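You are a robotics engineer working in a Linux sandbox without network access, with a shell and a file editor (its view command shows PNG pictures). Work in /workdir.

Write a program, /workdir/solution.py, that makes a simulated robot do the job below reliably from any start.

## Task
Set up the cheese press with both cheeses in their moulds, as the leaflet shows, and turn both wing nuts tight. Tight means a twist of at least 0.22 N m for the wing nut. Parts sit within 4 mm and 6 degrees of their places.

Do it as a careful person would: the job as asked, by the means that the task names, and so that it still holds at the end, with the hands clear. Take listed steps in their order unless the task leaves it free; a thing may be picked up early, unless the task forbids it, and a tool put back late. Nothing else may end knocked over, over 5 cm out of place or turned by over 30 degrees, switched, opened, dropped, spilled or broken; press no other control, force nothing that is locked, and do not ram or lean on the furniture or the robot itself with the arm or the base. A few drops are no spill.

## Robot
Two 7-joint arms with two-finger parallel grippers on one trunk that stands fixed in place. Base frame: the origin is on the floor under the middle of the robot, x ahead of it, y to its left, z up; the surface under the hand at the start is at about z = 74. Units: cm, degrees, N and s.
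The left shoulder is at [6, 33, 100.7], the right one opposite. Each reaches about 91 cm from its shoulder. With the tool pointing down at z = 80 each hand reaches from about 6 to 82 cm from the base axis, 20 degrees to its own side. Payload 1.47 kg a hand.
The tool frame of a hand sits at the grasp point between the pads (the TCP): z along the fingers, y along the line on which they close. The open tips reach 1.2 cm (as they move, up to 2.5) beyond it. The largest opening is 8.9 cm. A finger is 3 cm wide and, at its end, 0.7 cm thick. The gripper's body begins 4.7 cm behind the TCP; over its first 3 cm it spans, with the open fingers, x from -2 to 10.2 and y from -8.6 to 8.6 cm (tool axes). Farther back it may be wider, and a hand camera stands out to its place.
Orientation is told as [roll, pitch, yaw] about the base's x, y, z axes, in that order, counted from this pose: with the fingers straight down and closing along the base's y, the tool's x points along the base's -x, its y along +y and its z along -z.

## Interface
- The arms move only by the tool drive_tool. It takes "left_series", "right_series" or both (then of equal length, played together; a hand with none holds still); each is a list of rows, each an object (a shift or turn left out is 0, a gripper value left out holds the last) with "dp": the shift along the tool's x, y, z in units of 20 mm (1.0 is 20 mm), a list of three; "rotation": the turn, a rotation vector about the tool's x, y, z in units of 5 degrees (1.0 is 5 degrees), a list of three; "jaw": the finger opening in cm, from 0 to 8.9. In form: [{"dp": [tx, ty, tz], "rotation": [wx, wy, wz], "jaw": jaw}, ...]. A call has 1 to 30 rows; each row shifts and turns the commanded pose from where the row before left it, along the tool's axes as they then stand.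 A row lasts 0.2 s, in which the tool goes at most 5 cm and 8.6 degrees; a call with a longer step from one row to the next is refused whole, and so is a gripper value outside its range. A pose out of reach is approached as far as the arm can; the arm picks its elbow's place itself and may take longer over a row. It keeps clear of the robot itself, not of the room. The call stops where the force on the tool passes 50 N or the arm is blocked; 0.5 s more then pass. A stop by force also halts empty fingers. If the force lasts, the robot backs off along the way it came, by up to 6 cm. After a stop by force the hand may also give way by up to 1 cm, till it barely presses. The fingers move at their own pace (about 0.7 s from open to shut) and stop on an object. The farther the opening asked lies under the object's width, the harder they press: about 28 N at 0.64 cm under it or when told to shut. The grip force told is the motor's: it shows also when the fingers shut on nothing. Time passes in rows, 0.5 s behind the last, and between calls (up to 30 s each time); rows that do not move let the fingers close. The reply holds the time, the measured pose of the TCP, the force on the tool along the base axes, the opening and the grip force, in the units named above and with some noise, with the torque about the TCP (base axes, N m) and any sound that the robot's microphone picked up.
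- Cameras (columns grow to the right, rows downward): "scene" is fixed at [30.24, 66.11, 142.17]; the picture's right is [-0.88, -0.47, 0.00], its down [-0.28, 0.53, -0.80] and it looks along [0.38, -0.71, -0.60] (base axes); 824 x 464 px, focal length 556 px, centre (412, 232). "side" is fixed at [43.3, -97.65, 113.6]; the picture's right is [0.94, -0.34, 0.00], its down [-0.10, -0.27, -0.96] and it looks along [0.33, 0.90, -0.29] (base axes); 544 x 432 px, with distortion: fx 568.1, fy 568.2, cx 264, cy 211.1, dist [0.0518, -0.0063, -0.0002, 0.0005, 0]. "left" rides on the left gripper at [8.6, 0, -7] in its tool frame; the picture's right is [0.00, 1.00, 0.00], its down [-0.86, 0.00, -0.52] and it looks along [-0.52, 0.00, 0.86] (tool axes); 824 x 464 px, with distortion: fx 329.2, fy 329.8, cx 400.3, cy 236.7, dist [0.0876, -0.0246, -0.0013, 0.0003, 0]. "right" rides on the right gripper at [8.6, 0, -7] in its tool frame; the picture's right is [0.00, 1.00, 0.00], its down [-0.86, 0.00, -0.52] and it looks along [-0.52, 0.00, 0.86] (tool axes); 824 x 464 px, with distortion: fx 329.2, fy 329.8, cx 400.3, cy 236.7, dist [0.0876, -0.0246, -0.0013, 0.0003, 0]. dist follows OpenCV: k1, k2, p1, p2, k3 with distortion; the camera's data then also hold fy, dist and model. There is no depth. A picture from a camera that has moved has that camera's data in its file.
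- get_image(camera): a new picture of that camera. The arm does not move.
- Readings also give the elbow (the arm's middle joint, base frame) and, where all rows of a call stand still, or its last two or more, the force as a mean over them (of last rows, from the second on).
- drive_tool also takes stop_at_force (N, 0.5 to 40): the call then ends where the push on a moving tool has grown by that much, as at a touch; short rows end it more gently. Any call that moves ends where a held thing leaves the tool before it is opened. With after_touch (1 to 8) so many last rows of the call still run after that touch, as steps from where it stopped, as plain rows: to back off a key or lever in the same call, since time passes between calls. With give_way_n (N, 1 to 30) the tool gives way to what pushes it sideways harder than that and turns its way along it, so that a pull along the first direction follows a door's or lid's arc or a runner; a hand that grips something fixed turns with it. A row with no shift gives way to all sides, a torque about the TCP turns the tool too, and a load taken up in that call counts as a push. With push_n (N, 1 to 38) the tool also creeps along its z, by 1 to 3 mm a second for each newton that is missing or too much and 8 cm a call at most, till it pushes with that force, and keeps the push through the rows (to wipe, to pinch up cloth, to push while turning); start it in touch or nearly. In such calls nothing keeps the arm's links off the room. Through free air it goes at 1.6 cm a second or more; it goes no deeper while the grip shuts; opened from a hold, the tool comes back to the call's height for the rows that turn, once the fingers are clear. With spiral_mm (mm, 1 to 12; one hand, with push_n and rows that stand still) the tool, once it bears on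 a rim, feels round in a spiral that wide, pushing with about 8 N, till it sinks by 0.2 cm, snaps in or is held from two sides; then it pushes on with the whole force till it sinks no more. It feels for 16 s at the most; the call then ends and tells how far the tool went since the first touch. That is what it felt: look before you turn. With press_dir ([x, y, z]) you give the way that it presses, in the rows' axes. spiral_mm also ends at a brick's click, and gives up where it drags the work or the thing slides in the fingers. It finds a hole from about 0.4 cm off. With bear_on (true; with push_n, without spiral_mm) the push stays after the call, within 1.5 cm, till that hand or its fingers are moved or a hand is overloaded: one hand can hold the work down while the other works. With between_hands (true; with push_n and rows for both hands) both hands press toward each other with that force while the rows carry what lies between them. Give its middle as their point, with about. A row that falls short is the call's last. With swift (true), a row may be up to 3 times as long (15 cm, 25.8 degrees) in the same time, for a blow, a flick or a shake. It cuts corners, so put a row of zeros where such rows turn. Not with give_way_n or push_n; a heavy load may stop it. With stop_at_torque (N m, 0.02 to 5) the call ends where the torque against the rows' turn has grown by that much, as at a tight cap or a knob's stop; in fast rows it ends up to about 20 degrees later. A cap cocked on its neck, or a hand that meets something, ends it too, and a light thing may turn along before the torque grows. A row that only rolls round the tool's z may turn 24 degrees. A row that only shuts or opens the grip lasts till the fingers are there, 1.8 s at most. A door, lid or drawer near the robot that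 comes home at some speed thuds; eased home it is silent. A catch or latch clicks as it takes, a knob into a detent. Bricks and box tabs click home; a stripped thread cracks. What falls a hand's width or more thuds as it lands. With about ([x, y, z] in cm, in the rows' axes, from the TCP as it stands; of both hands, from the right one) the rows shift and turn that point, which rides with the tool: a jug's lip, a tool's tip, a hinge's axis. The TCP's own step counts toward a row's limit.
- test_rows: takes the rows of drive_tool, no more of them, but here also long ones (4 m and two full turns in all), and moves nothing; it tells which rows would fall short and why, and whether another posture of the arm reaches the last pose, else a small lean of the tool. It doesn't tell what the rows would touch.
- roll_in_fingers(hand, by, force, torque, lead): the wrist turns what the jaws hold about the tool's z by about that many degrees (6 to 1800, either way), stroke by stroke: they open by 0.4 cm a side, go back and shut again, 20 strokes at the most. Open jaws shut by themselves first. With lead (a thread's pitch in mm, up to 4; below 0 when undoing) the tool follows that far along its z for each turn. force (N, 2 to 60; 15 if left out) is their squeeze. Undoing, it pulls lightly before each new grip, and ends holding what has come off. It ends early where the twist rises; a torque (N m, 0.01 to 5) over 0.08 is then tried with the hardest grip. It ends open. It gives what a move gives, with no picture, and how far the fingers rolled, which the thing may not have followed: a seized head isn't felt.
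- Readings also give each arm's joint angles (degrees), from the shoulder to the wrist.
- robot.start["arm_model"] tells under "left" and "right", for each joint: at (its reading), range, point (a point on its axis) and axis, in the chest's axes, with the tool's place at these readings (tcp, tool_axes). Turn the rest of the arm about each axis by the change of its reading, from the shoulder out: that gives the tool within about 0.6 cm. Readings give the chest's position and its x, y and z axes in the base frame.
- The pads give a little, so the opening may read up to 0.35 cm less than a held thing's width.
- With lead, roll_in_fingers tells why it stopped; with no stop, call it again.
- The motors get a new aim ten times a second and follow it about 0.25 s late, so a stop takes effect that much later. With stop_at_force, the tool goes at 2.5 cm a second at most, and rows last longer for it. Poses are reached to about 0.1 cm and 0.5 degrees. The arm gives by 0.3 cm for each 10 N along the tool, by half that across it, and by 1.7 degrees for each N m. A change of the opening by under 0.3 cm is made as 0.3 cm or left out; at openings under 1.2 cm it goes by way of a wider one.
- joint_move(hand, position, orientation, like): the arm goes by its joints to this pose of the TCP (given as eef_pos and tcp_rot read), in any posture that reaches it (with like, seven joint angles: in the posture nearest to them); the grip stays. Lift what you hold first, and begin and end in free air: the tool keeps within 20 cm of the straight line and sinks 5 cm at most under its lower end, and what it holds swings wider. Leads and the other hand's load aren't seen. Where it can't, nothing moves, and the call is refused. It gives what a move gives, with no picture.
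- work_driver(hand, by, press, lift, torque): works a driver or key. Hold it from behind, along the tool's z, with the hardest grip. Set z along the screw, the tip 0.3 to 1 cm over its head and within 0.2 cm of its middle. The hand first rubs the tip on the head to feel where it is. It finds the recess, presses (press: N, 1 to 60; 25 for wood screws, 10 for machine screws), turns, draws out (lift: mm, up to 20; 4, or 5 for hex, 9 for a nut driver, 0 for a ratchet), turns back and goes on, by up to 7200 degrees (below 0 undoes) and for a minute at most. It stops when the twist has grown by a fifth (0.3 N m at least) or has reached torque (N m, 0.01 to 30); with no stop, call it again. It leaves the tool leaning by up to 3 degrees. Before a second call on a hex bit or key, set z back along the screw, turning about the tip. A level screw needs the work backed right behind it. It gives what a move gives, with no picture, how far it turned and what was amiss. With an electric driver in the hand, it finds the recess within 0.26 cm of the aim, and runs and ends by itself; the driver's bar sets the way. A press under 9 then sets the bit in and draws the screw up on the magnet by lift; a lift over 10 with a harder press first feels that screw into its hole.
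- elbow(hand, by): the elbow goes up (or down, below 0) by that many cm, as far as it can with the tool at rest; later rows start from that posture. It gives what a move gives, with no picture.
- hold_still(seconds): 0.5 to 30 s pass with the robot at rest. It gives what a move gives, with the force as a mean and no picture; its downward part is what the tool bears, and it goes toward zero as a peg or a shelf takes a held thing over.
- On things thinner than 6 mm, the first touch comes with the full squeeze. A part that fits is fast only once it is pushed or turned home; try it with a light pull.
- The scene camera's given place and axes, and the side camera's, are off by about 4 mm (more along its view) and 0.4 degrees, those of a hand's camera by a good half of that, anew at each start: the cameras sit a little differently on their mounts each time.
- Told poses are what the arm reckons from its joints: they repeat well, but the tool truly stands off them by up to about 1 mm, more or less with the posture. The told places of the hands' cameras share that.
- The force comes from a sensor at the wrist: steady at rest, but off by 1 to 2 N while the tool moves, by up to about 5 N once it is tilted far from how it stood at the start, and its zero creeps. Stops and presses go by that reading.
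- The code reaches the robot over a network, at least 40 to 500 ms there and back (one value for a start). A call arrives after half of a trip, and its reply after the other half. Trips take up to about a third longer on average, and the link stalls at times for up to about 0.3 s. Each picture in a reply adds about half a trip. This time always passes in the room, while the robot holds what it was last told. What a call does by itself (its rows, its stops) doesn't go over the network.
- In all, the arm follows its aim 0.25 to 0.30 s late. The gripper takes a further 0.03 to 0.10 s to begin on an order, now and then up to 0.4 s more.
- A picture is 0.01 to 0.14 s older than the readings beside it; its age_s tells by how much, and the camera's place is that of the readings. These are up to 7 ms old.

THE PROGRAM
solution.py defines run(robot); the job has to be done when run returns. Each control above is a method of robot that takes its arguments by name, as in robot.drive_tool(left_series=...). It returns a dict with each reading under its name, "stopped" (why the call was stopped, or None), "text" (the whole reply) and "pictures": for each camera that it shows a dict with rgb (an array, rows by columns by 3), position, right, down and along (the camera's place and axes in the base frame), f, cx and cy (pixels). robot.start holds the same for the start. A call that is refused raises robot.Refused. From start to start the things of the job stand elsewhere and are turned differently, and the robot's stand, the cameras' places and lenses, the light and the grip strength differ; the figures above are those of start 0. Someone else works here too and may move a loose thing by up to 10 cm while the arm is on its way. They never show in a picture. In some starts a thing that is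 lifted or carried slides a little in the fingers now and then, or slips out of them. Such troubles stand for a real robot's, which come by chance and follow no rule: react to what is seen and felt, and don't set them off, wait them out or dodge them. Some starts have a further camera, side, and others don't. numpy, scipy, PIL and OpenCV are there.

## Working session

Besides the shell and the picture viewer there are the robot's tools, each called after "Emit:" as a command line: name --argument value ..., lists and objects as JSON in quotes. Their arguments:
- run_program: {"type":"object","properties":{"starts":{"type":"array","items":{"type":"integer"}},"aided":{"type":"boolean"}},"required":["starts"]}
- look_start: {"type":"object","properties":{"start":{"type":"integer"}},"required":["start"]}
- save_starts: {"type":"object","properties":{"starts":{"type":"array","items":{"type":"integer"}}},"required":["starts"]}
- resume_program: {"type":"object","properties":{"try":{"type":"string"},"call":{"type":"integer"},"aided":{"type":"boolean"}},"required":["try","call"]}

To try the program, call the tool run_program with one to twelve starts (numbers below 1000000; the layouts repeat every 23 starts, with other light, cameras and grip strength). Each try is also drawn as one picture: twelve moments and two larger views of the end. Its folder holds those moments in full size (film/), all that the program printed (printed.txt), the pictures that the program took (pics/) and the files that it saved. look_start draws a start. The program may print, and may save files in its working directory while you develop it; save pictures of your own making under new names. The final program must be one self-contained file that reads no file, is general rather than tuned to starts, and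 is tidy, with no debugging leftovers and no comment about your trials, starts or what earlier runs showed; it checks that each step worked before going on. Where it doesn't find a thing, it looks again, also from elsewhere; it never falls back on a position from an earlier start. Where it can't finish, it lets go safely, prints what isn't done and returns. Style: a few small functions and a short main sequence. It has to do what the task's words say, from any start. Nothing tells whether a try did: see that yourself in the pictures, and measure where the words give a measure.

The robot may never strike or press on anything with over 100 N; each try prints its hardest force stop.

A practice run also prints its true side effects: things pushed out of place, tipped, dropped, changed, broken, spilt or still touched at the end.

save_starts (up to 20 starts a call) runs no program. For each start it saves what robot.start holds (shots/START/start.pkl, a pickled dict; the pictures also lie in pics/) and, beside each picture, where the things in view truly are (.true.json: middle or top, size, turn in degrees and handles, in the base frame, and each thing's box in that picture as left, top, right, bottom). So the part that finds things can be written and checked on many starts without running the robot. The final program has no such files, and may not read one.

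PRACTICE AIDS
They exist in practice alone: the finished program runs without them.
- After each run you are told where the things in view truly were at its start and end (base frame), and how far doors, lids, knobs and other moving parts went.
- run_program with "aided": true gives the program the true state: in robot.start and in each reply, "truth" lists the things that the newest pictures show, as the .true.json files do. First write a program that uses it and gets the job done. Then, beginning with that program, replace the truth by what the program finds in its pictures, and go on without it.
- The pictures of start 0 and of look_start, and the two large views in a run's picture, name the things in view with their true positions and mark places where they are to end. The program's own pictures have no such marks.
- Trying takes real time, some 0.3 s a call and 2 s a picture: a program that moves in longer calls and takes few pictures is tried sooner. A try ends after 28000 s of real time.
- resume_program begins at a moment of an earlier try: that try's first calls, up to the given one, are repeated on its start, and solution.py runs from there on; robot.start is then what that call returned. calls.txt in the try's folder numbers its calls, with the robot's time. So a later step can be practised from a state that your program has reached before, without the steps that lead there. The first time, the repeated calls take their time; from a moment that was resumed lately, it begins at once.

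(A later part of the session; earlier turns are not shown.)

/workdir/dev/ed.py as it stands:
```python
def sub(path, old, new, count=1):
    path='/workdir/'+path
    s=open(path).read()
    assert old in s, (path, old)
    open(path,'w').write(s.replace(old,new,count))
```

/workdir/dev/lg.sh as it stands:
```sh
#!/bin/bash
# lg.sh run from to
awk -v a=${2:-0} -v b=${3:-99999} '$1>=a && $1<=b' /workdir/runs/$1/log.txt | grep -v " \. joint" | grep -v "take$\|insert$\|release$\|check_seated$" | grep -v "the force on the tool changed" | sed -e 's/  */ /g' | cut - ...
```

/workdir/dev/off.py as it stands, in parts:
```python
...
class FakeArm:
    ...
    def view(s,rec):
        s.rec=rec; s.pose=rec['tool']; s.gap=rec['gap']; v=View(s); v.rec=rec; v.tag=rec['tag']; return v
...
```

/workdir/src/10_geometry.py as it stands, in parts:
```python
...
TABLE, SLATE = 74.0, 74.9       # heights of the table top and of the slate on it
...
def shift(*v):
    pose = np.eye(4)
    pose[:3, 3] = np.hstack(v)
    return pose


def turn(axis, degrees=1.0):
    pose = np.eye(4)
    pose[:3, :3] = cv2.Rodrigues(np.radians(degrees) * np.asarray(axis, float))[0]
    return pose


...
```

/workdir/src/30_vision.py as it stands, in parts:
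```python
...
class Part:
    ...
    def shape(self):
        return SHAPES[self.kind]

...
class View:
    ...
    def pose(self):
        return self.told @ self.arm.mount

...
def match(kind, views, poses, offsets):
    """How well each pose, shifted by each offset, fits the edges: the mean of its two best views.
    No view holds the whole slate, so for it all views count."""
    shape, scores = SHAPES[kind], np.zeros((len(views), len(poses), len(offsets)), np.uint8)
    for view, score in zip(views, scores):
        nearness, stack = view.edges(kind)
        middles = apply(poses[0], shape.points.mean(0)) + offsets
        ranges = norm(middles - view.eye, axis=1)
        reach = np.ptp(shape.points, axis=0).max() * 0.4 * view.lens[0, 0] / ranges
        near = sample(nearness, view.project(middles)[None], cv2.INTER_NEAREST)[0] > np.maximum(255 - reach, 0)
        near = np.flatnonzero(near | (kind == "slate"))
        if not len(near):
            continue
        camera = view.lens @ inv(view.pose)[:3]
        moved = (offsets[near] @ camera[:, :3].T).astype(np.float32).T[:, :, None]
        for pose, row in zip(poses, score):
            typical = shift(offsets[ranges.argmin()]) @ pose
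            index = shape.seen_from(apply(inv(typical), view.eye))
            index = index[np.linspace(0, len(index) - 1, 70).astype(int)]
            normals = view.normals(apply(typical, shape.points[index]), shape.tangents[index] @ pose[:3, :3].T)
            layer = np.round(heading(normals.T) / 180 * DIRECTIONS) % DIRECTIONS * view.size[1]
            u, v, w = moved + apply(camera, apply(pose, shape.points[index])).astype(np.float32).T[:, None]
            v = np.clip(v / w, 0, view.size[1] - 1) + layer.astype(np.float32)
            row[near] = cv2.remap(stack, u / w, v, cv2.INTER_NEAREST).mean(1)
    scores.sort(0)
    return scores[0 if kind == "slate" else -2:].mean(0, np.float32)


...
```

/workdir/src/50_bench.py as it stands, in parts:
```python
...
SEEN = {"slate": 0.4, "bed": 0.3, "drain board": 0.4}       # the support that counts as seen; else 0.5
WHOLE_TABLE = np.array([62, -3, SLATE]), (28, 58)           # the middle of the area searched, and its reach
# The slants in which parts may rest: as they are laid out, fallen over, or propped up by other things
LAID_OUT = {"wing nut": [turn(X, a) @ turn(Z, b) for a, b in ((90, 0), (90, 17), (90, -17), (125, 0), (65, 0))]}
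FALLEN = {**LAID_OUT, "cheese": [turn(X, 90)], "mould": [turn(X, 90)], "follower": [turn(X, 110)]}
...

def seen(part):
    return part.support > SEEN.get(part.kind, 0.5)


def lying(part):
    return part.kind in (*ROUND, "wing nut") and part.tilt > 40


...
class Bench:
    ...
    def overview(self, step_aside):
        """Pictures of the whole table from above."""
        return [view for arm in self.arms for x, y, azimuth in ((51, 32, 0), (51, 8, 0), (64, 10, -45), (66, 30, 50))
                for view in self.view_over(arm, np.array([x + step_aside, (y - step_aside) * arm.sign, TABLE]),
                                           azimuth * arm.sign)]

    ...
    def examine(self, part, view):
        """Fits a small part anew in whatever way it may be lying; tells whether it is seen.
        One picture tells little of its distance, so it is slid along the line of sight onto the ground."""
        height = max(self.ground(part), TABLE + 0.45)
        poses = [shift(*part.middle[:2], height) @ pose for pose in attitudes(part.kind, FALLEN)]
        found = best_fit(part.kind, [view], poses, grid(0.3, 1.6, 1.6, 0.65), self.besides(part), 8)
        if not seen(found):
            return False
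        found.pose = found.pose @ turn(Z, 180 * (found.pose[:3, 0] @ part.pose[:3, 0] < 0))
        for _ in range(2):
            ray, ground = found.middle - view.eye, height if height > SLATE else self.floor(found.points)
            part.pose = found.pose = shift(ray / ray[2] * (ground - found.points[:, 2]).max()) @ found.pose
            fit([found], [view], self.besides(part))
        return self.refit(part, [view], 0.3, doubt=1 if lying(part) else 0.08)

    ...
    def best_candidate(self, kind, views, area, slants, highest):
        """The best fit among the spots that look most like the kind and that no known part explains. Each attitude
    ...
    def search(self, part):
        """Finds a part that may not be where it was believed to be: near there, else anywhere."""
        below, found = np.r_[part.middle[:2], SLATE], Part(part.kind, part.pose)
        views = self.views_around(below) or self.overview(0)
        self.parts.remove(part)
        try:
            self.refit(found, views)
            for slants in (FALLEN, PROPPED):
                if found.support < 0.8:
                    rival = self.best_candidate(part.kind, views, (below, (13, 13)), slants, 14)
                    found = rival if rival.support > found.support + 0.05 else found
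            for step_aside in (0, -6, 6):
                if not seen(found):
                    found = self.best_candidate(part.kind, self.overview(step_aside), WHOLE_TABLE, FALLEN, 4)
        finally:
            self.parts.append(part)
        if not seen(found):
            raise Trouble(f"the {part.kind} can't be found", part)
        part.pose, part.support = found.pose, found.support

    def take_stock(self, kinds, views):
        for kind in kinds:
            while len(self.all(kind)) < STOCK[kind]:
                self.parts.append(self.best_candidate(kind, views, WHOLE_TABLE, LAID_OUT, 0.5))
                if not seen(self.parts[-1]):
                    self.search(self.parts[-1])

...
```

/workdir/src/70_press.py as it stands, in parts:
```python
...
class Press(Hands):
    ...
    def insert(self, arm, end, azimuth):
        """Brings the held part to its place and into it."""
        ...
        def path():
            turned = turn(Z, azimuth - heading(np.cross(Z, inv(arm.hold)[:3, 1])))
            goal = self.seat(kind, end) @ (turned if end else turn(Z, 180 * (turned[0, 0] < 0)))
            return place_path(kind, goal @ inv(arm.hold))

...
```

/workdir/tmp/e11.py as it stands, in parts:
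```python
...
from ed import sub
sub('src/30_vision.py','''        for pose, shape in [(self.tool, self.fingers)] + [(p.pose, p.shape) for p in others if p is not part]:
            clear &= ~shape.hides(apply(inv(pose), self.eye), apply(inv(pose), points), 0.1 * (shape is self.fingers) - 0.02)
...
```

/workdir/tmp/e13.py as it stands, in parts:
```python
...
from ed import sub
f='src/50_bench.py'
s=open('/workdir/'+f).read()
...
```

```bash
cd /workdir; cat src/60_handling.py
```

```text
# ---------------------------------------------------------------- handling

@dataclass
class Grip:
    width: float            # between the fingers
    low: float              # height of the fingertips' lowest corner over the part's underside
    middle: float           # height at which the tool's axis crosses the part's
    azimuths: range         # the sides from which the part can be taken
    lean: float             # the lean that suits it best
    along: float = 0.0      # how far toward the camera from the part's middle


ANY_SIDE, ENDS, FLANKS = range(0, 360, 15), range(0, 360, 180), range(90, 360, 180)
GRIPS = {"drain board": Grip(1.2, 1.85, 2.9, FLANKS, 25), "cheese": Grip(4.9, 1.1, 2.3, ANY_SIDE, 25),
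         "mould": Grip(5.8, 2.0, 3.8, ANY_SIDE, 25), "follower": Grip(2.4, 2.35, 3.7, ANY_SIDE, 20),
         "bar": Grip(3.2, 0.35, 0.9, ENDS, 30, 2), "wing nut": Grip(1.8, 0.35, 0.9, ENDS, 0)}
LEANS = (0, 5, 12, 20, 25, 30, 38)
# For a part that lies on its side: its width, and how far from its underside it is pinched
PINCHES = {"wing nut": (4.6, 2.3), "cheese": (4.9, 2.3), "mould": (5.8, 3.3), "follower": (5.0, 1.8)}


def width_of(part):
    return PINCHES[part.kind][0] if lying(part) else GRIPS[part.kind].width


def settled(pose):
    """The pose that a part comes to when it is let go on the slate: upright, unless it is tilted far."""
    tilt = angle(pose[:3, 2], Z)
    upright = turn(unit(np.cross(pose[:3, 2], Z) + 1e-9), tilt) @ pose
    return pose if tilt > 50 else put(upright, np.r_[pose[:2, 3], SLATE])


def reaching_past(width, lean, depth):
    """The tool's pose round a point on its axis, with the lowest corner of the fingertips that deep under it."""
    beyond = (depth - 1.5 * np.sin(np.radians(abs(lean)))) / np.cos(np.radians(lean))
    return pointing(0, lean) @ shift(0, 0, beyond - tip_reach(width))


def grasp(kind, azimuth, lean):
    """The tool's pose in the frame of an upright part that it holds."""
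    grip = GRIPS[kind]
    crossing = turn(Z, azimuth) @ shift(grip.along, 0, grip.middle)
    return crossing @ reaching_past(grip.width, lean, grip.middle - grip.low)


def grasping(part, azimuth, lean):
    return part.pose @ grasp(part.kind, azimuth, lean)


def approach(part, tool):
    """The pose from which a part is looked at, and the one in which it is gripped."""
    if lying(part):
        return [shift(0, 0, np.ptp(part.points[:, 2]) + 2) @ tool, tool]
    return [shift(part.pose[:3, 2] * (part.shape.height - GRIPS[part.kind].low + 1.5)) @ tool, tool]


class Hands(Bench):
    """Taking parts up and setting them down."""

    def pinch(self, part, around, lean):
        """The tool's pose just above the ground across a lying part; the camera is toward the part's top
        unless the hand is turned around."""
        width, along = PINCHES[part.kind]
        top = unit(part.pose[:3, 2] * [1, 1, 0])
        return (shift(*(part.at + along * top)[:2], self.ground(part) + 2.5) @ turn(Z, heading(top) + around)
                @ reaching_past(width, lean, 2.3))

    def taking_cost(self, arm, part, tool):
        return self.awkwardness(arm, approach(part, tool), width_of(part) + 1.6, part)

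    def best_grasp(self, arm, part, lean):
        """The cost of taking an upright part with that lean, and the best azimuth."""
        return cheapest(GRIPS[part.kind].azimuths, lambda azimuth: arm.strain(grasping(part, azimuth, lean)),
                        lambda azimuth: self.taking_cost(arm, part, grasping(part, azimuth, lean)))

    def easiest_take(self, part, arms):
        """The cost of just picking the part up, and the best arm with a function that gives its pose for that."""
        if lying(part):
            ways = [(around / 45 + abs(lean) / 10, partial(self.pinch, around=around, lean=lean))
                    for around in (0, 180) for lean in ((0, -20, 20, 35) if part.kind in ROUND else (0,))]
        else:
            ways = [(abs(lean - GRIPS[part.kind].lean) / 12, partial(grasping, azimuth=azimuth, lean=lean))
                    for lean in LEANS for azimuth in GRIPS[part.kind].azimuths]
        costs = {(arm, way): cost + arm.strain(way(part)) for arm in arms for cost, way in ways}
        return cheapest(costs, costs.get, lambda option: self.taking_cost(option[0], part, option[1](part)), 3)

    def look_closely(self, arm, part):
        """Finds the part from where the hand is; tells whether it is turned about as it was believed to be."""
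        believed, view = part.pose, View(arm)
        if part.kind == "wing nut" or lying(part):
            found = self.examine(part, view)
        else:
            found = self.refit(part, [view], 0.9)
        if not found:
            part.pose = believed
            raise Trouble(f"the {part.kind} is not where it was", part)
        return max(angle(believed[:3, axis], part.pose[:3, axis]) for axis in (0, 2)) < 25

    def take(self, arm, part, tool_for):
        """Looks at the part from close by, grips it in the pose that tool_for gives, and lifts it."""
        width = width_of(part)
        self.rise(arm)
        arm.jaws(width + 1.6)
        self.travel(arm, approach(part, tool_for(part))[0])
        if not self.look_closely(arm, part) or self.taking_cost(arm, part, tool_for(part)) == np.inf:
            raise Trouble(f"the {part.kind} lies otherwise than it seemed")
        above, tool = approach(part, tool_for(part))
        arm.line(above)
        arm.glide(tool)
        if lying(part):         # the tips come forward as they shut, and should then all but graze the ground
            arm.feel(shift(0, 0, -0.9) @ tool, 2.5)
            arm.line(shift(0, 0, tip_reach(width) - tip_reach(width + 1.6) + 0.08) @ arm.pose)
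        arm.jaws(0)
        if abs(arm.gap - width) > 0.4:
            arm.jaws(width + 1.6)
            arm.line(above, 1)
            raise Trouble(f"the fingers did not close on the {part.kind} as they should", part)
        arm.load, arm.grip = part, arm.gap
        arm.hold = inv(shift(0, 0, arm.pose[2, 3] - tool[2, 3]) @ tool) @ part.pose
        arm.line(above, 1)

    def release(self, arm, by):
        """Opens the fingers by that much and lifts them clear."""
        part, arm.load = arm.load, None
        arm.jaws(arm.gap + by)
        lowest = apply(arm.pose, hand_points(round(arm.gap, 1)))[:, 2].min()
        arm.line(shift(0, 0, part.points[:, 2].max() + 1 - lowest) @ arm.pose, 1)

    def set_down(self, arm, taker):
        """Sets the held part on a free place of the slate where it is easily taken again. If the hand can lean far
        enough, the part tips upright when let go; else it is laid on its side."""
        part, room = arm.load, np.vstack([circle(radius, 1.7) for radius in (2, 4, 6)])
        upright = heading([-arm.hold[2, 2], arm.hold[0, 2]])
        rights = -60 < upright < 113 or part.kind not in PINCHES
        lean = np.clip(upright if rights else upright - 88 * np.sign(upright), -30, 68)

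        def tool(option):
            spot, twist = option
            attitude = pointing(arm.bearing(spot) + twist, lean)
            held = apply(attitude @ arm.hold, part.shape.points)
            return put(attitude, spot - [*held[:, :2].mean(0), held[:, 2].min()])

        def guess(option):
            far = norm((option[0] - taker.pivots[0])[:2])
            return arm.strain(tool(option)) + ((far - 55) / 12) ** 2 + norm((option[0] - arm.pose[:3, 3])[:2]) / 30

        def extra(option):
            tools = [shift(0, 0, height) @ tool(option) for height in (1, 0)]
            cost = self.crowding(room + option[0], [part])
            cost += cost < np.inf and self.awkwardness(arm, tools, round(arm.gap) + 1, part, arm.hold)
            part.pose = settled(tools[1] @ arm.hold)
            return cost + (cost < np.inf and self.easiest_take(part, [taker] if rights else self.arms)[0])

        spots = apply(self.one("slate").pose, grid(4, 36, 12, 0)) * [1, 1, 0] + SLATE * Z
        _, best = cheapest(product(spots, (-90, -60, -30, 0, 30, 60, 90)), guess, extra, 25)
        if best is None:
            raise Trouble(f"there is no room to set the {part.kind} down")
        goal = tool(best)
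        self.travel(arm, shift(0, 0, 2) @ goal)
        arm.feel(goal, 2.5)
        self.release(arm, 0.9)
        part.pose = settled(part.pose)

    def inspect(self, part):
        """Takes a close look at a part."""
        def tool(option):
            return aim(part.middle, option[0].bearing(part.at) + option[1], 26, 21)

        _, best = cheapest([(arm, twist) for arm in self.arms for twist in range(-120, 121, 30)],
                           lambda option: option[0].strain(tool(option)),
                           lambda option: self.awkwardness(option[0], [tool(option)], 7, part), 3)
        if best is not None:
            self.rise(best[0])
            best[0].jaws(7)
            self.travel(best[0], tool(best))
            self.look_closely(best[0], part)

    def way_out(self, part, push):
        """The cost of repeating that push till the part can be picked up."""
        believed, on_slate, cost = part.pose, self.on_slate(part.middle), 0
        try:
            for _ in range(4):
                part.pose = shift(push) @ part.pose
                cost += 4 + self.crowding(part.points + 0.4 * Z, [part])
                if cost == np.inf or not self.on_slate(part.middle, 1.5 if on_slate else -11):
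                    break
                if (taking := self.easiest_take(part, self.arms)[0]) < np.inf:
                    return cost + taking
            return np.inf
        finally:
            part.pose = believed

    def shove(self, part):
        """Pushes a part that the fingers can't get round toward the open, with the shut fingers."""
        def stroke(option):
            _, azimuth, side, raised = option
            way = turn(Z, azimuth)[:3, 0]
            behind = part.middle + way * (((part.points - part.middle) @ way).min() - 1.3)
            height = max(self.ground(part), SLATE * self.on_slate(behind, -2.5)) + raised
            start = shift(*behind[:2], height + tip_reach(0)) @ pointing(azimuth + side)
            return [shift(0, 0, part.shape.height + 2) @ start, start, shift(6 * way) @ start]

        def extra(option):
            cost = self.awkwardness(option[0], stroke(option), 0, part)
            return cost + (cost < np.inf and outlook(option[1]))

        outlook = cache(lambda azimuth: self.way_out(part, 4 * turn(Z, azimuth)[:3, 0]))
        heights = (0.25, BED_TOP + 0.25) if part.kind in ROUND else (0.25,)
        _, best = cheapest(product(self.arms, range(0, 360, 20), (-90, 90), heights),
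                           lambda option: option[0].strain(stroke(option)[1]) + 2 * option[3], extra, 30)
        if best is None:
            raise Trouble(f"the {part.kind} can't be got at", part)
        arm, (above, start, end), way = best[0], stroke(best), turn(Z, best[1])[:3, 0]
        self.rise(arm)
        arm.jaws(0)
        self.travel(arm, above)
        for pose in (start, end):
            arm.glide(pose)
        arm.line(shift(5 * Z - 0.8 * way) @ end, 1)
        part.pose = shift(4 * way) @ part.pose

    def bring_to_hand(self, part, taker):
        """One step toward having the part stand upright where the taker can grip it."""
        self.inspect(part)
        _, best = self.easiest_take(part, self.arms)
        if best is None:
            self.shove(part)
        else:
            self.take(best[0], part, best[1])
            self.set_down(best[0], taker)
```

```bash
cd /workdir; cat src/70_press.py src/90_run.py; cat dev/mk.py
```

```text
# ---------------------------------------------------------------- the press

RING = BED_TOP + BOARD_TOP
# For each kind's place: its height over the slate, how deep the part goes into it, and how far it is from the middle
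PLACES = {"drain board": (BED_TOP, 0.5, 0), "cheese": (RING, 0.6, RING_X), "mould": (RING, 3.6, RING_X),
          "follower": (RING + 3.6, 2.0, RING_X), "bar": (RING + 8.4, ROD_TOP - RING - 8.4, 0),
          "wing nut": (ROD_TOP - 0.65, 0.65, ROD_X)}
GUIDES = {"drain board": ["bed"], "cheese": ["drain board"], "mould": ["drain board", "cheese"], "follower": ["mould"],
          "bar": ["bed"], "wing nut": ["bar", "bed"]}        # the parts that show where a place is
BAR_TOP = SLATE + PLACES["bar"][0] + 1.6
PITCH = 0.125           # of the rods' thread
TIGHT = 0.5             # the twist given to a nut, well over the 0.22 N m asked for
FORK, PLAY = 2.2, 28    # the opening that takes a nut loosely, and the angle that its wings then have either way


def place_path(kind, tool):
    """The poses in which a held part is compared with its place, is about to enter it and is in it."""
    depth, aside = PLACES[kind][1], tool[:3, 1] * np.sign(-tool[0, 1]) if kind == "bar" else np.cross(tool[:3, 1], Z)
    return [shift(3.7 * unit(aside) + (depth + 2) * Z) @ tool, shift(0, 0, depth + 0.6) @ tool, tool]


class Press(Hands):
    """The press as it is put together. A place is a kind and an end: 1 left, -1 right, 0 the middle."""

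    def __init__(self, robot):
        super().__init__(robot)
        self.seated = {}        # the part in each place
        self.snug = set()       # the nuts that bear on the bar

    def loose(self, kind):
        return [part for part in self.all(kind) if part not in self.seated.values()]

    def guides(self, kind, end):
        return [self.seated[name, end] if name in ROUND else self.one(name) for name in GUIDES[kind]]

    def seat(self, kind, end):
        """Where a part is to go."""
        height, _, out = PLACES[kind]
        middles = [guide.at + guide.pose[:3, 0] * np.sign(guide.pose[1, 0]) * end * out * (guide.kind not in ROUND)
                   for guide in self.guides(kind, end)]
        return shift(*np.mean(middles, 0)[:2], SLATE + height) @ turn(Z, heading(self.one("bed").pose[:3, 0]))

    def refit_built_in(self, part, view):
        """Refits a part of the press, which stands level at its known height; gives its support."""
        believed = part.pose
        if not self.refit(part, [view], level=SLATE + PLACES.get(part.kind, [0])[0], doubt=1):
            part.pose = believed
        return part.support

    # ---- planning

    def best_entry(self, arm, part, goal, lean):
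        """The cost of putting the part at the goal with that lean, and the best azimuth."""
        kind = part.kind
        azimuths = ANY_SIDE if kind == "wing nut" else GRIPS[kind].azimuths
        start = turn(Z, -30) if kind == "wing nut" else np.eye(4)      # a nut is turned on from there

        def awkwardness(azimuth):
            hold = inv(grasp(kind, azimuth, lean))
            return self.awkwardness(arm, place_path(kind, goal @ inv(hold)), GRIPS[kind].width + 0.3, part, hold)

        return cheapest(azimuths, lambda azimuth: arm.strain(goal @ start @ grasp(kind, azimuth, lean)), awkwardness)

    def plan(self, parts, goal, arms):
        """Which arm takes which of the parts to the goal, with what lean and from which azimuths; or None."""
        def guess(option):
            arm, part, lean = option
            return ((lean - GRIPS[part.kind].lean) / 12) ** 2 + norm(part.at - arm.pivots[0]) / 10

        def ends(option):
            arm, part, lean = option
            taking, azimuths[option, 0] = self.best_grasp(arm, part, lean)
            putting, azimuths[option, 1] = self.best_entry(arm, part, goal, lean) if taking < np.inf else (0, None)
            return taking + putting

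        azimuths = {}
        _, best = cheapest(product(arms, [part for part in parts if not lying(part)], LEANS), guess, ends)
        return best and (*best, azimuths[best, 0], azimuths[best, 1])

    # ---- putting parts in

    def compare(self, arm, end):
        """Finds in one picture how the held part sits in the fingers, and where its place is."""
        part, view = arm.load, View(arm)
        slides = [shift(0, 0, -sag) @ turn(arm.pose[:3, 1], tilt) for sag in (0, 1.2) for tilt in range(-20, 21, 4)]
        if not self.refit(part, [view], 0.9, slides, part.at[2]):
            raise Trouble(f"the {part.kind} is not seen in the fingers")
        arm.hold = inv(arm.pose) @ part.pose
        guides = self.guides(part.kind, end)
        for guide in guides:
            self.refit_built_in(guide, view)
        if not seen(guides[0]):
            raise Trouble("the press is not seen where it was", self.one("bed"))
        if part.kind == "mould" and view.grooved(guides[1].at + guides[1].shape.height * Z):
            raise Trouble("the cheese is no longer in its place", guides[1])

    def lower(self, arm, home):
        """Lowers the held part till it bears, feeling round for the way in if need be; tells whether it is home."""
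        slack = min(0.5, PLACES[arm.load.kind][1] * 0.6)
        if arm.feel(shift(0, 0, -0.5) @ home) > 0.5 + slack:
            arm.play([STILL] * 3, push_n=8, spiral_mm=4, press_dir=(-arm.pose[2, :3]).tolist())
        return arm.pose[2, 3] < home[2, 3] + slack

    def insert(self, arm, end, azimuth):
        """Brings the held part to its place and into it."""
        kind = arm.load.kind

        def path():
            turned = turn(Z, azimuth - heading(np.cross(Z, inv(arm.hold)[:3, 1])))
            goal = self.seat(kind, end) @ (turned if end else turn(Z, 180 * (turned[0, 0] < 0)))
            return place_path(kind, goal @ inv(arm.hold))

        self.travel(arm, path()[0])
        for _ in range(2):
            self.compare(arm, end)
            look, entry, home = path()
            arm.line(shift(0, 0, look[2, 3] - entry[2, 3]) @ entry, 1)
            arm.glide(entry)
            if self.lower(arm, home):
                return
            arm.line(shift(0, 0, look[2, 3] - arm.pose[2, 3]) @ arm.pose, 1)
            arm.line(look, 1)
        raise Trouble(f"the {kind} does not go into its place", self.one("bed"))

    def check_seated(self, arm, part, end):
        """Looks whether a part that was let go sits in its place."""
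        view = View(arm)
        support = self.refit_built_in(part, view)
        self.refit_built_in(self.guides(part.kind, end)[0], view)
        if support < 0.35 or norm(part.at - self.seat(part.kind, end)[:3, 3]) > 0.33:
            raise Trouble(f"the {part.kind} does not sit in its place", part)

    def start_thread(self, arm):
        """Presses the held nut on its rod, gives it the first part of a turn and tries it with a light pull."""
        nut = arm.load
        arm.play([STILL] * 4, push_n=5)
        arm.line(shift(nut.at) @ turn(Z, -60) @ shift(-nut.at) @ arm.pose, stop_at_torque=0.15)
        started = arm.pose
        if arm.feel(shift(0, 0, 1) @ started, 6) < 0.4:
            raise Trouble("the wing nut has not taken the thread")
        arm.line(started, 0.3)

    def fit_part(self, kind, end):
        """Takes a part of the kind and puts it in its place at that end."""
        goal, own = self.seat(kind, end), self.arms[end < 0]
        arms, parts = self.arms, self.loose(kind)
        if kind == "wing nut":
            arms, parts = [own], [max(parts, key=lambda nut: nut.at[1] * end)]
        for _ in range(10):
            plan = self.plan(parts, goal, arms)
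            if plan:
                break
            self.bring_to_hand(parts[0], own)
        else:
            raise Trouble(f"there is no way to take the {kind} to its place")
        arm, part, lean, taking, putting = plan
        self.take(arm, part, partial(grasping, azimuth=taking, lean=lean))
        self.insert(arm, end, putting)
        if kind == "wing nut":
            self.start_thread(arm)
        self.release(arm, 0.7)
        part.pose = levelled(part.pose, goal[2, 3])
        if kind != "wing nut":
            self.check_seated(arm, part, end)
        self.seated[kind, end] = part

    def build(self, places):
        """Fills those of the places that are empty, in their order."""
        for place in places:
            if place not in self.seated:
                self.fit_part(*place)

    # ---- turning the nuts

    def straddle(self, arm, nut):
        """Brings the open fingers down on both sides of a nut's wings."""
        def tool():
            bearing, wings = arm.bearing(nut.at), np.r_[nut.at[:2], BAR_TOP + 1.7]
            twist = (heading(nut.pose[:3, 0]) - bearing + 60) % 180 - 60
            for lean in range(0, 16, 3):
                pose = put(pointing(bearing, lean), wings) @ turn(Z, -twist) @ shift(0, 0, -1.5)
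                if arm.posture(shift(0, 0, 3) @ pose) is not None:
                    return pose
            raise Trouble("the wing nut is out of reach")

        self.rise(arm)
        arm.jaws(5.8)
        self.travel(arm, shift(0, 0, 3) @ tool())
        believed, turns = nut.pose, [turn(Z, degrees) for degrees in range(-40, 41, 8)]
        if not self.refit(nut, [View(arm)], 0.6, turns, nut.at[2], doubt=1):
            nut.pose = believed
            raise Trouble("the wing nut is not seen on its rod", self.one("bed"))
        arm.line(shift(0, 0, 3) @ tool())
        arm.glide(tool())

    def stroke(self, arm, nut):
        """Turns a nut on by up to half a turn, with the fingers as a loose fork; tells whether it has come tight.
        On the bar a nut turns by jerks, so it counts as tight only if it holds the twist with the hand at rest."""
        def torque():
            return arm.read("ft_torque")[2] - zero

        zero, start, high = arm.read("ft_torque")[2], arm.twist(arm.pose), nut.at[2] > BAR_TOP + 0.2
        arm.jaws(FORK)
        if nut not in self.snug and arm.roll(start + 115, 22 if high else 4, stop_at_torque=0.12) and not high:
            self.snug.add(nut)
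        while torque() < TIGHT and arm.twist(arm.pose) > -110:
            stopped = arm.roll(min(arm.twist(arm.pose) + 115, 44), 1.5, stop_at_torque=max(TIGHT - torque(), 0.15))
            for _ in range(3):
                if stopped and torque() < TIGHT:
                    arm.roll(0.8, 1)
        tight = torque() >= TIGHT
        turned = (heading(nut.pose[:3, 0]) - heading(arm.pose[:3, 0]) - PLAY + 15) % 180 - 15
        turned += 180 * (start - arm.twist(arm.pose) - turned > 120)
        nut.pose = put(turn(Z, -turned) @ nut.pose, nut.at - PITCH * turned / 360 * Z)
        arm.jaws(5.8)
        return tight

    def turn_down(self, end, height):
        """Turns a nut till it is down at the height or tight; tells whether it is tight, and how far it went."""
        arm, nut = self.arms[end < 0], self.seated["wing nut", end]
        self.straddle(arm, nut)
        start, tight = nut.at[2], self.stroke(arm, nut)
        while not tight and nut.at[2] > height:
            arm.roll(-180 - PLAY, 23)
            tight = self.stroke(arm, nut)
        arm.line(shift(0, 0, 3) @ arm.pose, 1)
        if tight and nut.at[2] > BAR_TOP + 0.35:
            raise Trouble("the wing nut binds above the bar")
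        return tight, start - nut.at[2]

    def tighten(self):
        """Runs one nut down to the bar, so that the bar stays level, then tightens both in turn till neither gives."""
        self.turn_down(1, BAR_TOP + 0.09)
        for count, end in enumerate((-1, 1) * 4):
            tight, way = self.turn_down(end, BAR_TOP - 0.55)
            if not tight:
                raise Trouble("a wing nut turns on without coming tight")
            if count > 1 and way < PITCH / 30:
                return
        raise Trouble("the wing nuts do not stay tight")

    # ---- when a step has failed

    def find_again(self, part):
        """Finds a part that was lost from sight. What is built into the bed has moved with the bed."""
        bed = self.one("bed")
        if part is bed:
            before = bed.pose
            self.search(bed)
            bed.pose = bed.pose @ turn(Z, 180 * (bed.pose[:3, 0] @ before[:3, 0] < 0))
            for built_in in self.seated.values():
                built_in.pose = bed.pose @ inv(before) @ built_in.pose
            return
        self.seated = {place: other for place, other in self.seated.items() if other is not part}
        height, _, out = PLACES[part.kind]
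        if norm(abs(apply(inv(bed.pose), part.at)[:2]) - [out, 0]) < 0.7:       # it has likely dropped into its place
            part.pose = put(part.pose, np.r_[part.at[:2], SLATE + height])
        self.search(part)

    def recover(self, trouble):
        """Gets back to empty hands and known places."""
        for arm in self.arms:
            if arm.load:
                self.set_down(arm, arm)
        if trouble.lost:
            self.find_again(trouble.lost)
        if isinstance(trouble, Bump):
            views = self.overview(0)
            for part in [part for kind in ("bed", *PLACES) for part in self.loose(kind)]:
                if not self.refit(part, facing(views, part), doubt=0.2):
                    self.find_again(part)


# ---------------------------------------------------------------- the job

ORDER = [("drain board", 0), ("cheese", -1), ("cheese", 1), ("mould", -1), ("mould", 1), ("follower", 1),
         ("follower", -1), ("bar", 0), ("wing nut", -1), ("wing nut", 1)]


def persist(step, recover, attempts=20):
    """Does a step, putting things right after each failure; gives the last trouble if it can't be done."""
    trouble = None
    for _ in range(attempts):
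        try:
            if trouble and recover:
                recover(trouble)
            return step()
        except Trouble as failure:
            trouble = failure
    return trouble


def clear_hand(press, arm):
    if arm.load:
        press.set_down(arm, arm)
    press.park(arm)


def run(robot):
    press = Press(robot)
    steps = [("finding the parts", press.survey, None)]
    for count, (kind, end) in enumerate(ORDER, 1):
        steps.append((f"the {['', 'left ', 'right '][end]}{kind}", partial(press.build, ORDER[:count]), press.recover))
    steps.append(("tightening the wing nuts", press.tighten, press.recover))
    for index, (_, step, recover) in enumerate(steps):
        if trouble := persist(step, recover):
            print(f"Stopped because {trouble}. Not done: {', '.join(name for name, *_ in steps[index:])}.")
            break
    for arm in press.arms:
        if trouble := persist(partial(clear_hand, press, arm), None, 3):
            print(f"The {arm.side} hand is not clear because {trouble}.")
"""mk.py [final] [-v] [ck=path] [x=experiment.py]"""
import sys,glob,base64
a=sys.argv[1:]
s=''.join(open(f).read() for f in sorted(glob.glob('/workdir/src/*.py')))
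if 'final' not in a:
    ck=[x[3:] for x in a if x.startswith('ck=')]
    s+='\nVERBOSE=%r\nRESUME=%r\n'%('-v' in a,base64.b64encode(open(ck[0],'rb').read()) if ck else None)
    s+=open('/workdir/dev/tail.py').read()
    for x in a:
        if x.startswith('x='): s+=open(x[2:]).read()
compile(s,'solution.py','exec')
open('/workdir/solution.py','w').write(s)
```

```bash
cd /workdir; cat dev/ed.py; cat dev/sim.py; cat tmp/s1.py; cat tmp/x_drop.py; cat dev/tail.py; ls runs | tail -30
```

```text
def sub(path, old, new, count=1):
    path='/workdir/'+path
    s=open(path).read()
    assert old in s, (path, old)
    open(path,'w').write(s.replace(old,new,count))
exec(open('/workdir/dev/off.py').read())
import re
class FakeRobot: pass
def layouts():
    out={};N={'cheese mould':'mould','cheese press parts b':'slate','drain board':'drain board','follower':'follower','press bar':'bar','press bed':'bed','small round cheese':'cheese','wing nut':'wing nut'}
    for l in open('/workdir/tmp/lay.txt'):
        if not l.startswith(' '): k=int(l.split()[0]); out[k]=[]; continue
        m=re.match(r'\s+(.*?) \[(.*?)\] \[(.*?)\] (\S+) (\S+)',l)
        if not m or m[1] not in N: continue
        out[k].append((N[m[1]],np.array(eval(m[2])),float(m[4]),float(m[5])))
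    out[15].append(('slate',np.array([65.5,-9.5,74.4]),-90,0)); out[19].append(('slate',np.array([64.4,5.3,74.4]),-91,0))
    return out
LAY=layouts()
def world(k):
    r=FakeRobot(); r.start=pickle.load(open(f'/workdir/shots/{k}/start.pkl','rb')); p=Press(r)
    for kind,c,yaw,tilt in LAY[k]:
        if kind in('slate','bed'): yaw%=180
        if kind=='wing nut': pose=shift(c)@turn(Z,yaw)@turn(X,tilt)@shift(0,0,-1.2)
        elif kind=='slate': pose=shift(c[0],c[1],74)@turn(Z,yaw)
        else: pose=shift(c[0],c[1],74.9)@turn(Z,yaw)
        p.parts.append(Part(kind,pose,1))
    p.parts.append(Part('leaflet',p.one('slate').pose))
    return p
def restore(path):
    st=pickle.load(open(path,'rb')); r=FakeRobot(); r.start=dict(pickle.load(open('/workdir/shots/0/start.pkl','rb')),arm_model=st['model']); p=Press(r)
    p.parts=[Part(*x) for x in st['parts']]; p.seated={k:p.parts[i] for k,i in st['seated'].items()}
    for x,(m,g) in zip(p.arms,st['arms']): x.mount,x.grey=m,g
    return p
def rooms(p,points,without=()):
    out={'table':points[:,2].min()-TABLE}
    for part in p.parts:
        if part not in without:
            local=apply(inv(part.pose),points); r=min(s.distance(local) for s in part.shape.solids)
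            if r<1.5: out[part.kind+'%.0f'%part.at[1]]=round(r,2)
    return out
import json
def run_views(run,first=0):
    """views of a dev run, with calibrated mounts"""
    d=f'/workdir/runs/{run}/'; ck=sorted(glob.glob(d+'ck*.pkl')); st=pickle.load(open(ck[0],'rb'))
    arms={s:FakeArm(s) for s in('left','right')}
    for s,(m,g) in zip(arms,st['arms']): arms[s].mount,arms[s].grey=m,g
    recs=pickle.load(open(d+'views.pkl','rb'))
    files=sorted(f for f in glob.glob(d+'pics/*.png') if not os.path.basename(f).startswith('000_'))[-len(recs):]
    for r,f in zip(recs,files):
        if r['n']<first: continue
        j=json.load(open(f[:-3]+'json')); pic=dict(j,rgb=cv2.imread(f)[:,:,::-1].copy())
        v=arms[r['side']].view(dict(r,pic=pic,tag='')); v.n=r['n']; yield v
import os
def true_parts(v):
    out=[]
    for t in v.rec['truth']:
        kind=NAMES.get(t['name'])
        if kind and kind!='slate' and t['tilt']==0: out.append(Part(kind,shift(np.array(t['centre'])-Z*MID[kind]-Z*0.05*(kind=='bed')*-1)@turn(Z,t['yaw'])))
    return out
def view_at(run,n):
    d=f'/workdir/runs/{run}/'; recs=pickle.load(open(d+'views.pkl','rb')); cks=sorted(glob.glob(d+'ck*.pkl')); st=pickle.load(open(cks[0],'rb'))
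    files=sorted((f for f in glob.glob(d+'pics/*.png') if not os.path.basename(f).startswith('000_')),key=lambda f:int(os.path.basename(f).split('_')[0]))[-len(recs):]
    r,f=[(r,f) for r,f in zip(recs,files) if r['n']==n][0]; a=FakeArm(r['side']); a.mount,a.grey=st['arms'][r['side']=='right']
    v=a.view(dict(r,pic=dict(json.load(open(f[:-3]+'json')),rgb=cv2.imread(f)[:,:,::-1].copy()),tag='')); v.n=n
    return v,restore([c for c in cks if int(c[-8:-4])<n][-1])
# offline: the near search on the pictures of dev runs
exec(open('/workdir/dev/sim.py').read())
for run in sys.argv[1:]:
    run,_,only=run.partition(':')
    L=open(f'/workdir/runs/{run}/log.txt').read().split('\n'); recs=pickle.load(open(f'/workdir/runs/{run}/views.pkl','rb')); done=0
    for i,l in enumerate(L):
        m=re.match(r'\s*(\d+)\s+\d+\s+search (.*)',l)
        if not m or int(m[1])<30 or (only and m[1] not in only.split(',')): continue
        n,kind=int(m[1]),m[2]
        r=next((re.search(r'^\s*(\d+).*refit \D*\[(.*?)\]',x) for x in L[i:i+12] if ' refit ' in x),None)
        ns=[x['n'] for x in recs if n<x['n']<=int(r[1])]
        V=[view_at(run,k) for k in ns]; p=V[0][1]; V=[v for v,_ in V]
        for v in V: v.arm=V[0].arm
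        at=np.array(r[2].split(),float); tr=list({(t['name'],tuple(t['centre'])):t for v in V for t in v.rec['truth']}.values())
        def off(q): e=err(q,tr); return 99 if e is None else norm(e[:3])
        lost=max(p.loose(kind) or p.all(kind),key=lambda q:(0.6<off(q)<99 or off(q)==99,-norm(q.at-at)*0+min(off(q),5)))
        lost.pose=put(lost.pose,at); t=time.time(); p.views_around=lambda x:V
        def ov(a): raise Trouble('overview')
        p.overview=ov
        try: p.search(lost); f=lost; print(run[:3],run[9:],n,kind,f.at,'t%.0f s%.2f'%(f.tilt,f.support),'err',err(f,tr),'%.0fs'%(time.time()-t),flush=True)
        except Trouble as e: print(run[:3],run[9:],n,kind,e,[(t['centre'],t['tilt']) for t in tr if NAMES.get(t['name'])==kind],flush=True)

# ---- practice only: let parts fall at random moments, to see how the recovery copes
import random
RNG=random.Random(); DROP={'at':None,'done':set()}
_take=Hands.take; _swing=Arm.swing; _line=Arm.line
def _drop(arm):
    DROP['at']=None; log('FORCED DROP',arm.load.kind,arm.load.at); 
    load,arm.load=arm.load,None
    arm.play([{"jaw":min(arm.gap+2.5,8.9)},STILL]); arm.load=load; arm.play([{"jaw":0.0}])
def take(s,arm,part,tool_for):
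    DROP['at']=None; _take(s,arm,part,tool_for)
    key=id(part)
    if key not in DROP['done'] and RNG.random()<(1 if part.kind in('bar','drain board') else 0.5):
        DROP['done'].add(key); DROP['at']=RNG.choice([1,1,1,1,1,2,3,4])
def swing(s,goal,joints=None,splits=3):
    if s.load and DROP['at'] is not None and splits==3:
        if DROP['at']<=0:
            half=nudge(s.pose,between(s.pose,goal)*RNG.random()**0.6*[1,1,1,0,0,0])
            if s.posture(half) is not None: _swing(s,half)
            _drop(s)
        else: DROP['at']-=1
    return _swing(s,goal,joints,splits)
def line(s,goal,*a,**k):
    if s.load and DROP['at'] is not None:
        if DROP['at']<=0:
            _line(s,nudge(s.pose,between(s.pose,goal)*RNG.random()*0.8),*a,**k); _drop(s)
        else: DROP['at']-=1
    return _line(s,goal,*a,**k)
Hands.take=take; Arm.swing=swing; Arm.line=line
Press.tighten=lambda s:print('built')
_pt=Press.take
def ptake(s,arm,part,tool_for):
    log('take'); return take(s,arm,part,tool_for)
Press.take=ptake

_persist=persist
persist=lambda step,recover,attempts=9:_persist(step,recover,attempts)
import builtins
def print(*a,**k):
    if not (len(a)>1 and (a[1]=='search' or 'heard' in str(a[1]) or 'slipped' in str(a[-1]))): builtins.print(*a,**k)


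# ================================================================ development tail
import pickle, time, base64, traceback
np.set_printoptions(suppress=True, linewidth=200, precision=2)
NAMES={'press bed':'bed','drain board':'drain board','cheese mould':'mould','small round cheese':'cheese','follower':'follower','press bar':'bar','wing nut':'wing nut','cheese press parts board':'slate'}
MID={'bed':7.55,'drain board':1.9,'mould':2.8,'cheese':1.8,'follower':2.4,'bar':.8,'wing nut':1.2,'slate':.45}
LOG=open('log.txt','w'); DEPTH=[0]; VIEWS=[]
def log(*a): print('%4d %5.0f'%(Proxy.n,Arm.reading.get('time',0)),'  '*DEPTH[0],*a,file=LOG,flush=True)
def err(part):
    T=[t for t in Proxy.truth if NAMES.get(t['name'])==part.kind]
    if not T: return ''
    c=apply(part.pose,Z*MID[part.kind]); t=min(T,key=lambda t:norm(c-t['centre']))
    dy=(heading(part.pose[:3,0])-t['yaw']+90)%180-90 if part.kind not in ROUND else 0
    return 'err %s yaw %.1f tilt %.0f'%(c-t['centre'],dy,t['tilt'])
def show(p): return '%s %s y%.1f t%.1f s%.2f %s'%(p.kind,p.at,heading(p.pose[:3,0]),p.tilt,p.support,err(p))
class Proxy:
    n=0; truth=[]
    def __init__(s,r): s.r=r; s.Refused=r.Refused; s.start=r.start
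    def __getattr__(s,name):
        def f(**k):
            Proxy.n+=1
            try: o=getattr(s.r,name)(**k)
            except s.r.Refused as e: log('REFUSED',name,k if name=='joint_move' else '',e); raise
            Proxy.truth=o.get('truth',Proxy.truth)
            for l in o.get('text','').split('\n'):
                if 'heard' in l: log(l); print(Proxy.n,l)
            if name!='get_image' and (o['stopped'] or VERBOSE or 'spiral_mm' in k):
                h=k.get('hand') or ('left' if 'left_series' in k else 'right')
                log('.',name[:5],h[0],{a:b for a,b in k.items() if a.startswith(('stop','push','spir','give'))},o[h+'_eef_pos'],'gap',o[h+'_finger_gap'],o[h+'_grasp_force'],'F',o[h+'_contact_force'],'T',o[h+'_ft_torque'],(o['stopped'] or '')[:75],o['text'][:200].split('\n')[0] if 'spiral_mm' in k else '')
            return o
        return f
def wrap(cls,name,after=None,before=None):
    inner=getattr(cls,name)
    def f(s,*a,**k):
        if before: before(s,*a,**k); DEPTH[0]+=1
        try: r=inner(s,*a,**k)
        except Trouble as e:
            if not getattr(e,'told',0): log('TROUBLE in',name,e); print(Proxy.n,'trouble',name,e); e.told=1
            raise
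        finally:
            if before: DEPTH[0]-=1
        if after: after(s,r,*a,**k)
        return r
    setattr(cls,name,f)
def overlay(v,parts,name):
    im=cv2.resize(v.rgb[:,:,::-1].copy(),None,fx=1.5,fy=1.5,interpolation=cv2.INTER_CUBIC)
    for p in parts:
        if p.kind in('slate','leaflet'): continue
        P,n,m,w=v.trace(p,parts,1)
        for (a,b),mm,ww in zip((v.project(P)+.5)*1.5-.5,m,w): cv2.circle(im,(int(round(a)),int(round(b))),1,(0,255,0) if abs(mm)<1 and ww>.3 else (0,0,255),-1)
    cv2.imwrite(name,im,[cv2.IMWRITE_JPEG_QUALITY,80])
INCAND=[0]
def after_refit(s,r,part,views,*a,**k):
    if INCAND[0]: return
    log('refit',show(part))
    if len(views)==1: overlay(views[0],s.parts,'v%04d.jpg'%views[0].n)
def after_view(s,r,arm): s.n=Proxy.n; VIEWS.append(dict(n=s.n,side=arm.side,tool=s.tool,gap=arm.gap,truth=Proxy.truth))
wrap(View,'__init__',after_view)
wrap(Bench,'refit',after_refit)
def cand_before(s,*a,**k): INCAND[0]=1
def cand_after(s,r,*a,**k): INCAND[0]=0; log('candidate',show(r))
wrap(Bench,'best_candidate',cand_after,cand_before)
wrap(Bench,'search',None,lambda s,p:(log('search',p.kind),print(Proxy.n,'search',p.kind)))
wrap(Press,'plan',lambda s,r,*a,**k:log('plan',r and (r[0].side,r[1].at,r[2:])))
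wrap(Arm,'feel',lambda s,r,*a,**k:log('feel left %.2f'%r,s.load and show(s.load)))
def checkpoint(s,*a,**k):
    log('==',*a)
    state=dict(parts=s.parts,seated=s.seated,arms=[(x.mount,x.grey) for x in s.arms],model=s.arms[0].robot.start['arm_model'],n=Proxy.n)
    state['parts']=[(p.kind,p.pose,p.support) for p in s.parts]; state['seated']={k:s.parts.index(p) for k,p in s.seated.items()}
    pickle.dump(state,open('ck%04d.pkl'%Proxy.n,'wb'))
wrap(Press,'fit_part',None,checkpoint); wrap(Press,'tighten',None,checkpoint)
_fit=Press.fit_part
Press.fit_part=lambda s,k,e:None if (k,e) in s.seated else _fit(s,k,e)
def tn(): return [(t['centre'][2],t['yaw']) for t in Proxy.truth if t['name']=='wing nut' and t['centre'][2]>85]+[(t['centre'],t['tilt']) for t in Proxy.truth if t['name']=='press bar']
wrap(Press,'stroke',lambda s,r,arm,nut:log('stroke',arm.side[0],'z %.2f yaw %.0f'%(nut.at[2]+1.2,heading(nut.pose[:3,0])),r,tn()))
wrap(Press,'turn_down',lambda s,r,*a:log('turned',r),lambda s,*a:log('turn_down',*a))
wrap(Bench,'examine',lambda s,r,part,v:r or (log('examine failed'),overlay(v,s.parts,'v%04d.jpg'%v.n)))
wrap(Arm,'roll',lambda s,r,d,*a,**k:(r or 0<d<45) and log('roll %.0f'%d,'tw %.0f'%s.twist(s.pose),'T',s.read('ft_torque'),'F',s.read('contact_force'),s.gap,r))
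for name in [n for n in ('take','insert','release','check_seated','inspect','shove','set_down','start_thread','recover','look_again') if hasattr(Press,n)]:
    wrap(Press,name,None,(lambda n:lambda s,*a,**k:log(n))(name))
final_run=run
def run(robot):
    t0=time.time(); robot=Proxy(robot)
    if RESUME:
        state=pickle.loads(base64.b64decode(RESUME)); robot.start=dict(robot.start,arm_model=state['model']); Proxy.n=state['n']
        def survey(s):
            s.parts=[Part(*p) for p in state['parts']]; s.seated={k:s.parts[i] for k,i in state['seated'].items()}
            for x,(m,g) in zip(s.arms,state['arms']): x.mount,x.grey=m,g
        Bench.survey=survey
    try: (EXPERIMENT if 'EXPERIMENT' in globals() else final_run)(robot)
    except Exception: print(traceback.format_exc()[-500:]); log(traceback.format_exc())
    pickle.dump(VIEWS,open('views.pkl','wb'))
    print('calls',Proxy.n,'sim',Arm.reading['time'],'real %.0f'%(time.time()-t0))
028_start110
028_start111
028_start112
028_start113
028_start114
028_start115
028_start116
028_start117
028_start121
028_start127
029_start0
029_start1
029_start13
029_start14
029_start17
029_start2
029_start5
029_start7
029_start8
029_start9
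030_start0
030_start1
030_start13
030_start14
030_start17
030_start2
030_start5
030_start7
030_start8
030_start9
```

```bash
cd /workdir; cp -r src tmp/bak/src_030; cat > tmp/e1.py <<'E'
import sys; sys.path.insert(0,'/workdir/dev')
from ed import sub
sub('src/30_vision.py','''            v = np.clip(v / w, 0, view.size[1] - 1) + layer.astype(np.float32)
            row[near] = cv2.remap(stack, u / w, v, cv2.INTER_NEAREST).mean(1)''','''            u, v = u / w.clip(0.1), np.clip(v / w.clip(0.1), 0, view.size[1] - 1) + layer.astype(np.float32)
            row[near] = cv2.remap(stack, u, v, cv2.INTER_NEAREST).mean(1)''')
sub('src/50_bench.py','''WHOLE_TABLE = np.array([62, -3, SLATE]), (28, 58)           # the middle of the area searched, and its reach
''','''WORK_AREA = np.array([62, -3, SLATE]), (28, 58)             # the middle of an area searched, and its reach
WHOLE_TABLE = np.array([54, -3, SLATE]), (36, 58)
''')
sub('src/50_bench.py','self.best_candidate(kind, views, WHOLE_TABLE, LAID_OUT, 0.5)','self.best_candidate(kind, views, WORK_AREA, LAID_OUT, 0.5)')
sub('src/50_bench.py','''def seen(part):
    return part.support > SEEN.get(part.kind, 0.5)
''','''def seen(part, margin=0.0):
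    return part.support > SEEN.get(part.kind, 0.5) + margin
''')
sub('src/50_bench.py','''            for step_aside in (0, -6, 6):
                if not seen(found):
                    found = self.best_candidate(part.kind, self.overview(step_aside), WHOLE_TABLE, FALLEN, 4)
''','''            for step_aside, margin in ((0, 0.12), (-6, 0), (6, 0)):
                if not seen(found, margin):
                    rival = self.best_candidate(part.kind, self.overview(step_aside), WHOLE_TABLE, FALLEN, 4)
                    found = rival if rival.support > found.support + 0.1 * seen(found) else found
''')
sub('src/50_bench.py','''        found.pose = found.pose @ turn(Z, 180 * (found.pose[:3, 0] @ part.pose[:3, 0] < 0))
''','''        if part.kind in ("cheese", "mould") and lying(found) and found.pose[:3, 2] @ part.pose[:3, 2] < 0:
            found.pose = found.pose @ shift(0, 0, part.shape.height) @ turn(X, 180)     # their ends are alike
        found.pose = found.pose @ turn(Z, 180 * (found.pose[:3, 0] @ part.pose[:3, 0] < 0))
''')
E
python3 tmp/e1.py; awk 'length>120' src/*.py; bash dev/lg.sh 030_start2 270 290 | cut -c1-200; bash dev/lg.sh 030_start0 280 300 | cut -c1-200
```

```text
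 272 604 refit mould [68.22 -8.8 78.6 ] y-61.1 t0.0 s0.90 err [ 0.02 -0.1 0. ] yaw 0.0 tilt 0
 272 604 refit drain board [68.2 -3.94 77.6 ] y89.7 t0.0 s0.80 err [-0. -0.14 0. ] yaw -0.3 tilt 0
 272 604 == mould 1
 272 604 plan None
 272 604 inspect
 278 615 refit mould [52.37 37.49 77.87] y90.1 t90.9 s0.90 err [ 0.07 -0.12 0.02] yaw 0.0 tilt 89
 284 627 refit mould [46.84 37.5 77.77] y90.0 t88.9 s0.71 err [ 0.14 -0.1 0.03] yaw 0.0 tilt 89
 284 627 TROUBLE in fit_part the mould lies otherwise than it seemed
 284 627 recover
 284 627 == mould 1
 284 627 plan None
 284 627 inspect
 290 638 refit mould [52.36 37.48 77.87] y90.2 t91.0 s0.90 err [ 0.07 -0.12 0.02] yaw 0.0 tilt 89
 280 610 feel left 0.48 mould [ 67.74 -15.98 78.57] y-77.7 t0.0 s0.86 err [-0.06 -0.08 -0.03] yaw 0.0 tilt 0
 283 613 refit mould [ 67.75 -15.98 78.6 ] y-79.1 t0.0 s0.89 err [-0.05 -0.08 0. ] yaw 0.0 tilt 0
 283 613 refit drain board [ 67.94 -11.24 77.6 ] y87.1 t0.0 s0.84 err [-0.06 -0.14 0. ] yaw 0.1 tilt 0
 283 613 == mould 1
 283 613 plan None
 283 613 inspect
 290 629 refit mould [81.04 -9.35 77.8 ] y1.1 t89.6 s0.88 err [-0.01 0.05 0.02] yaw 0.0 tilt 90
 290 629 shove
 290 629 TROUBLE in shove the mould can't be got at
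 290 629 recover
 290 629 search mould
 297 642 refit mould [81.1 -9.4 77.8] y1.1 t89.6 s0.90 err [0.05 0. 0.02] yaw 0.0 tilt 90
 297 642 == mould 1
 297 642 plan None
 297 642 inspect
```

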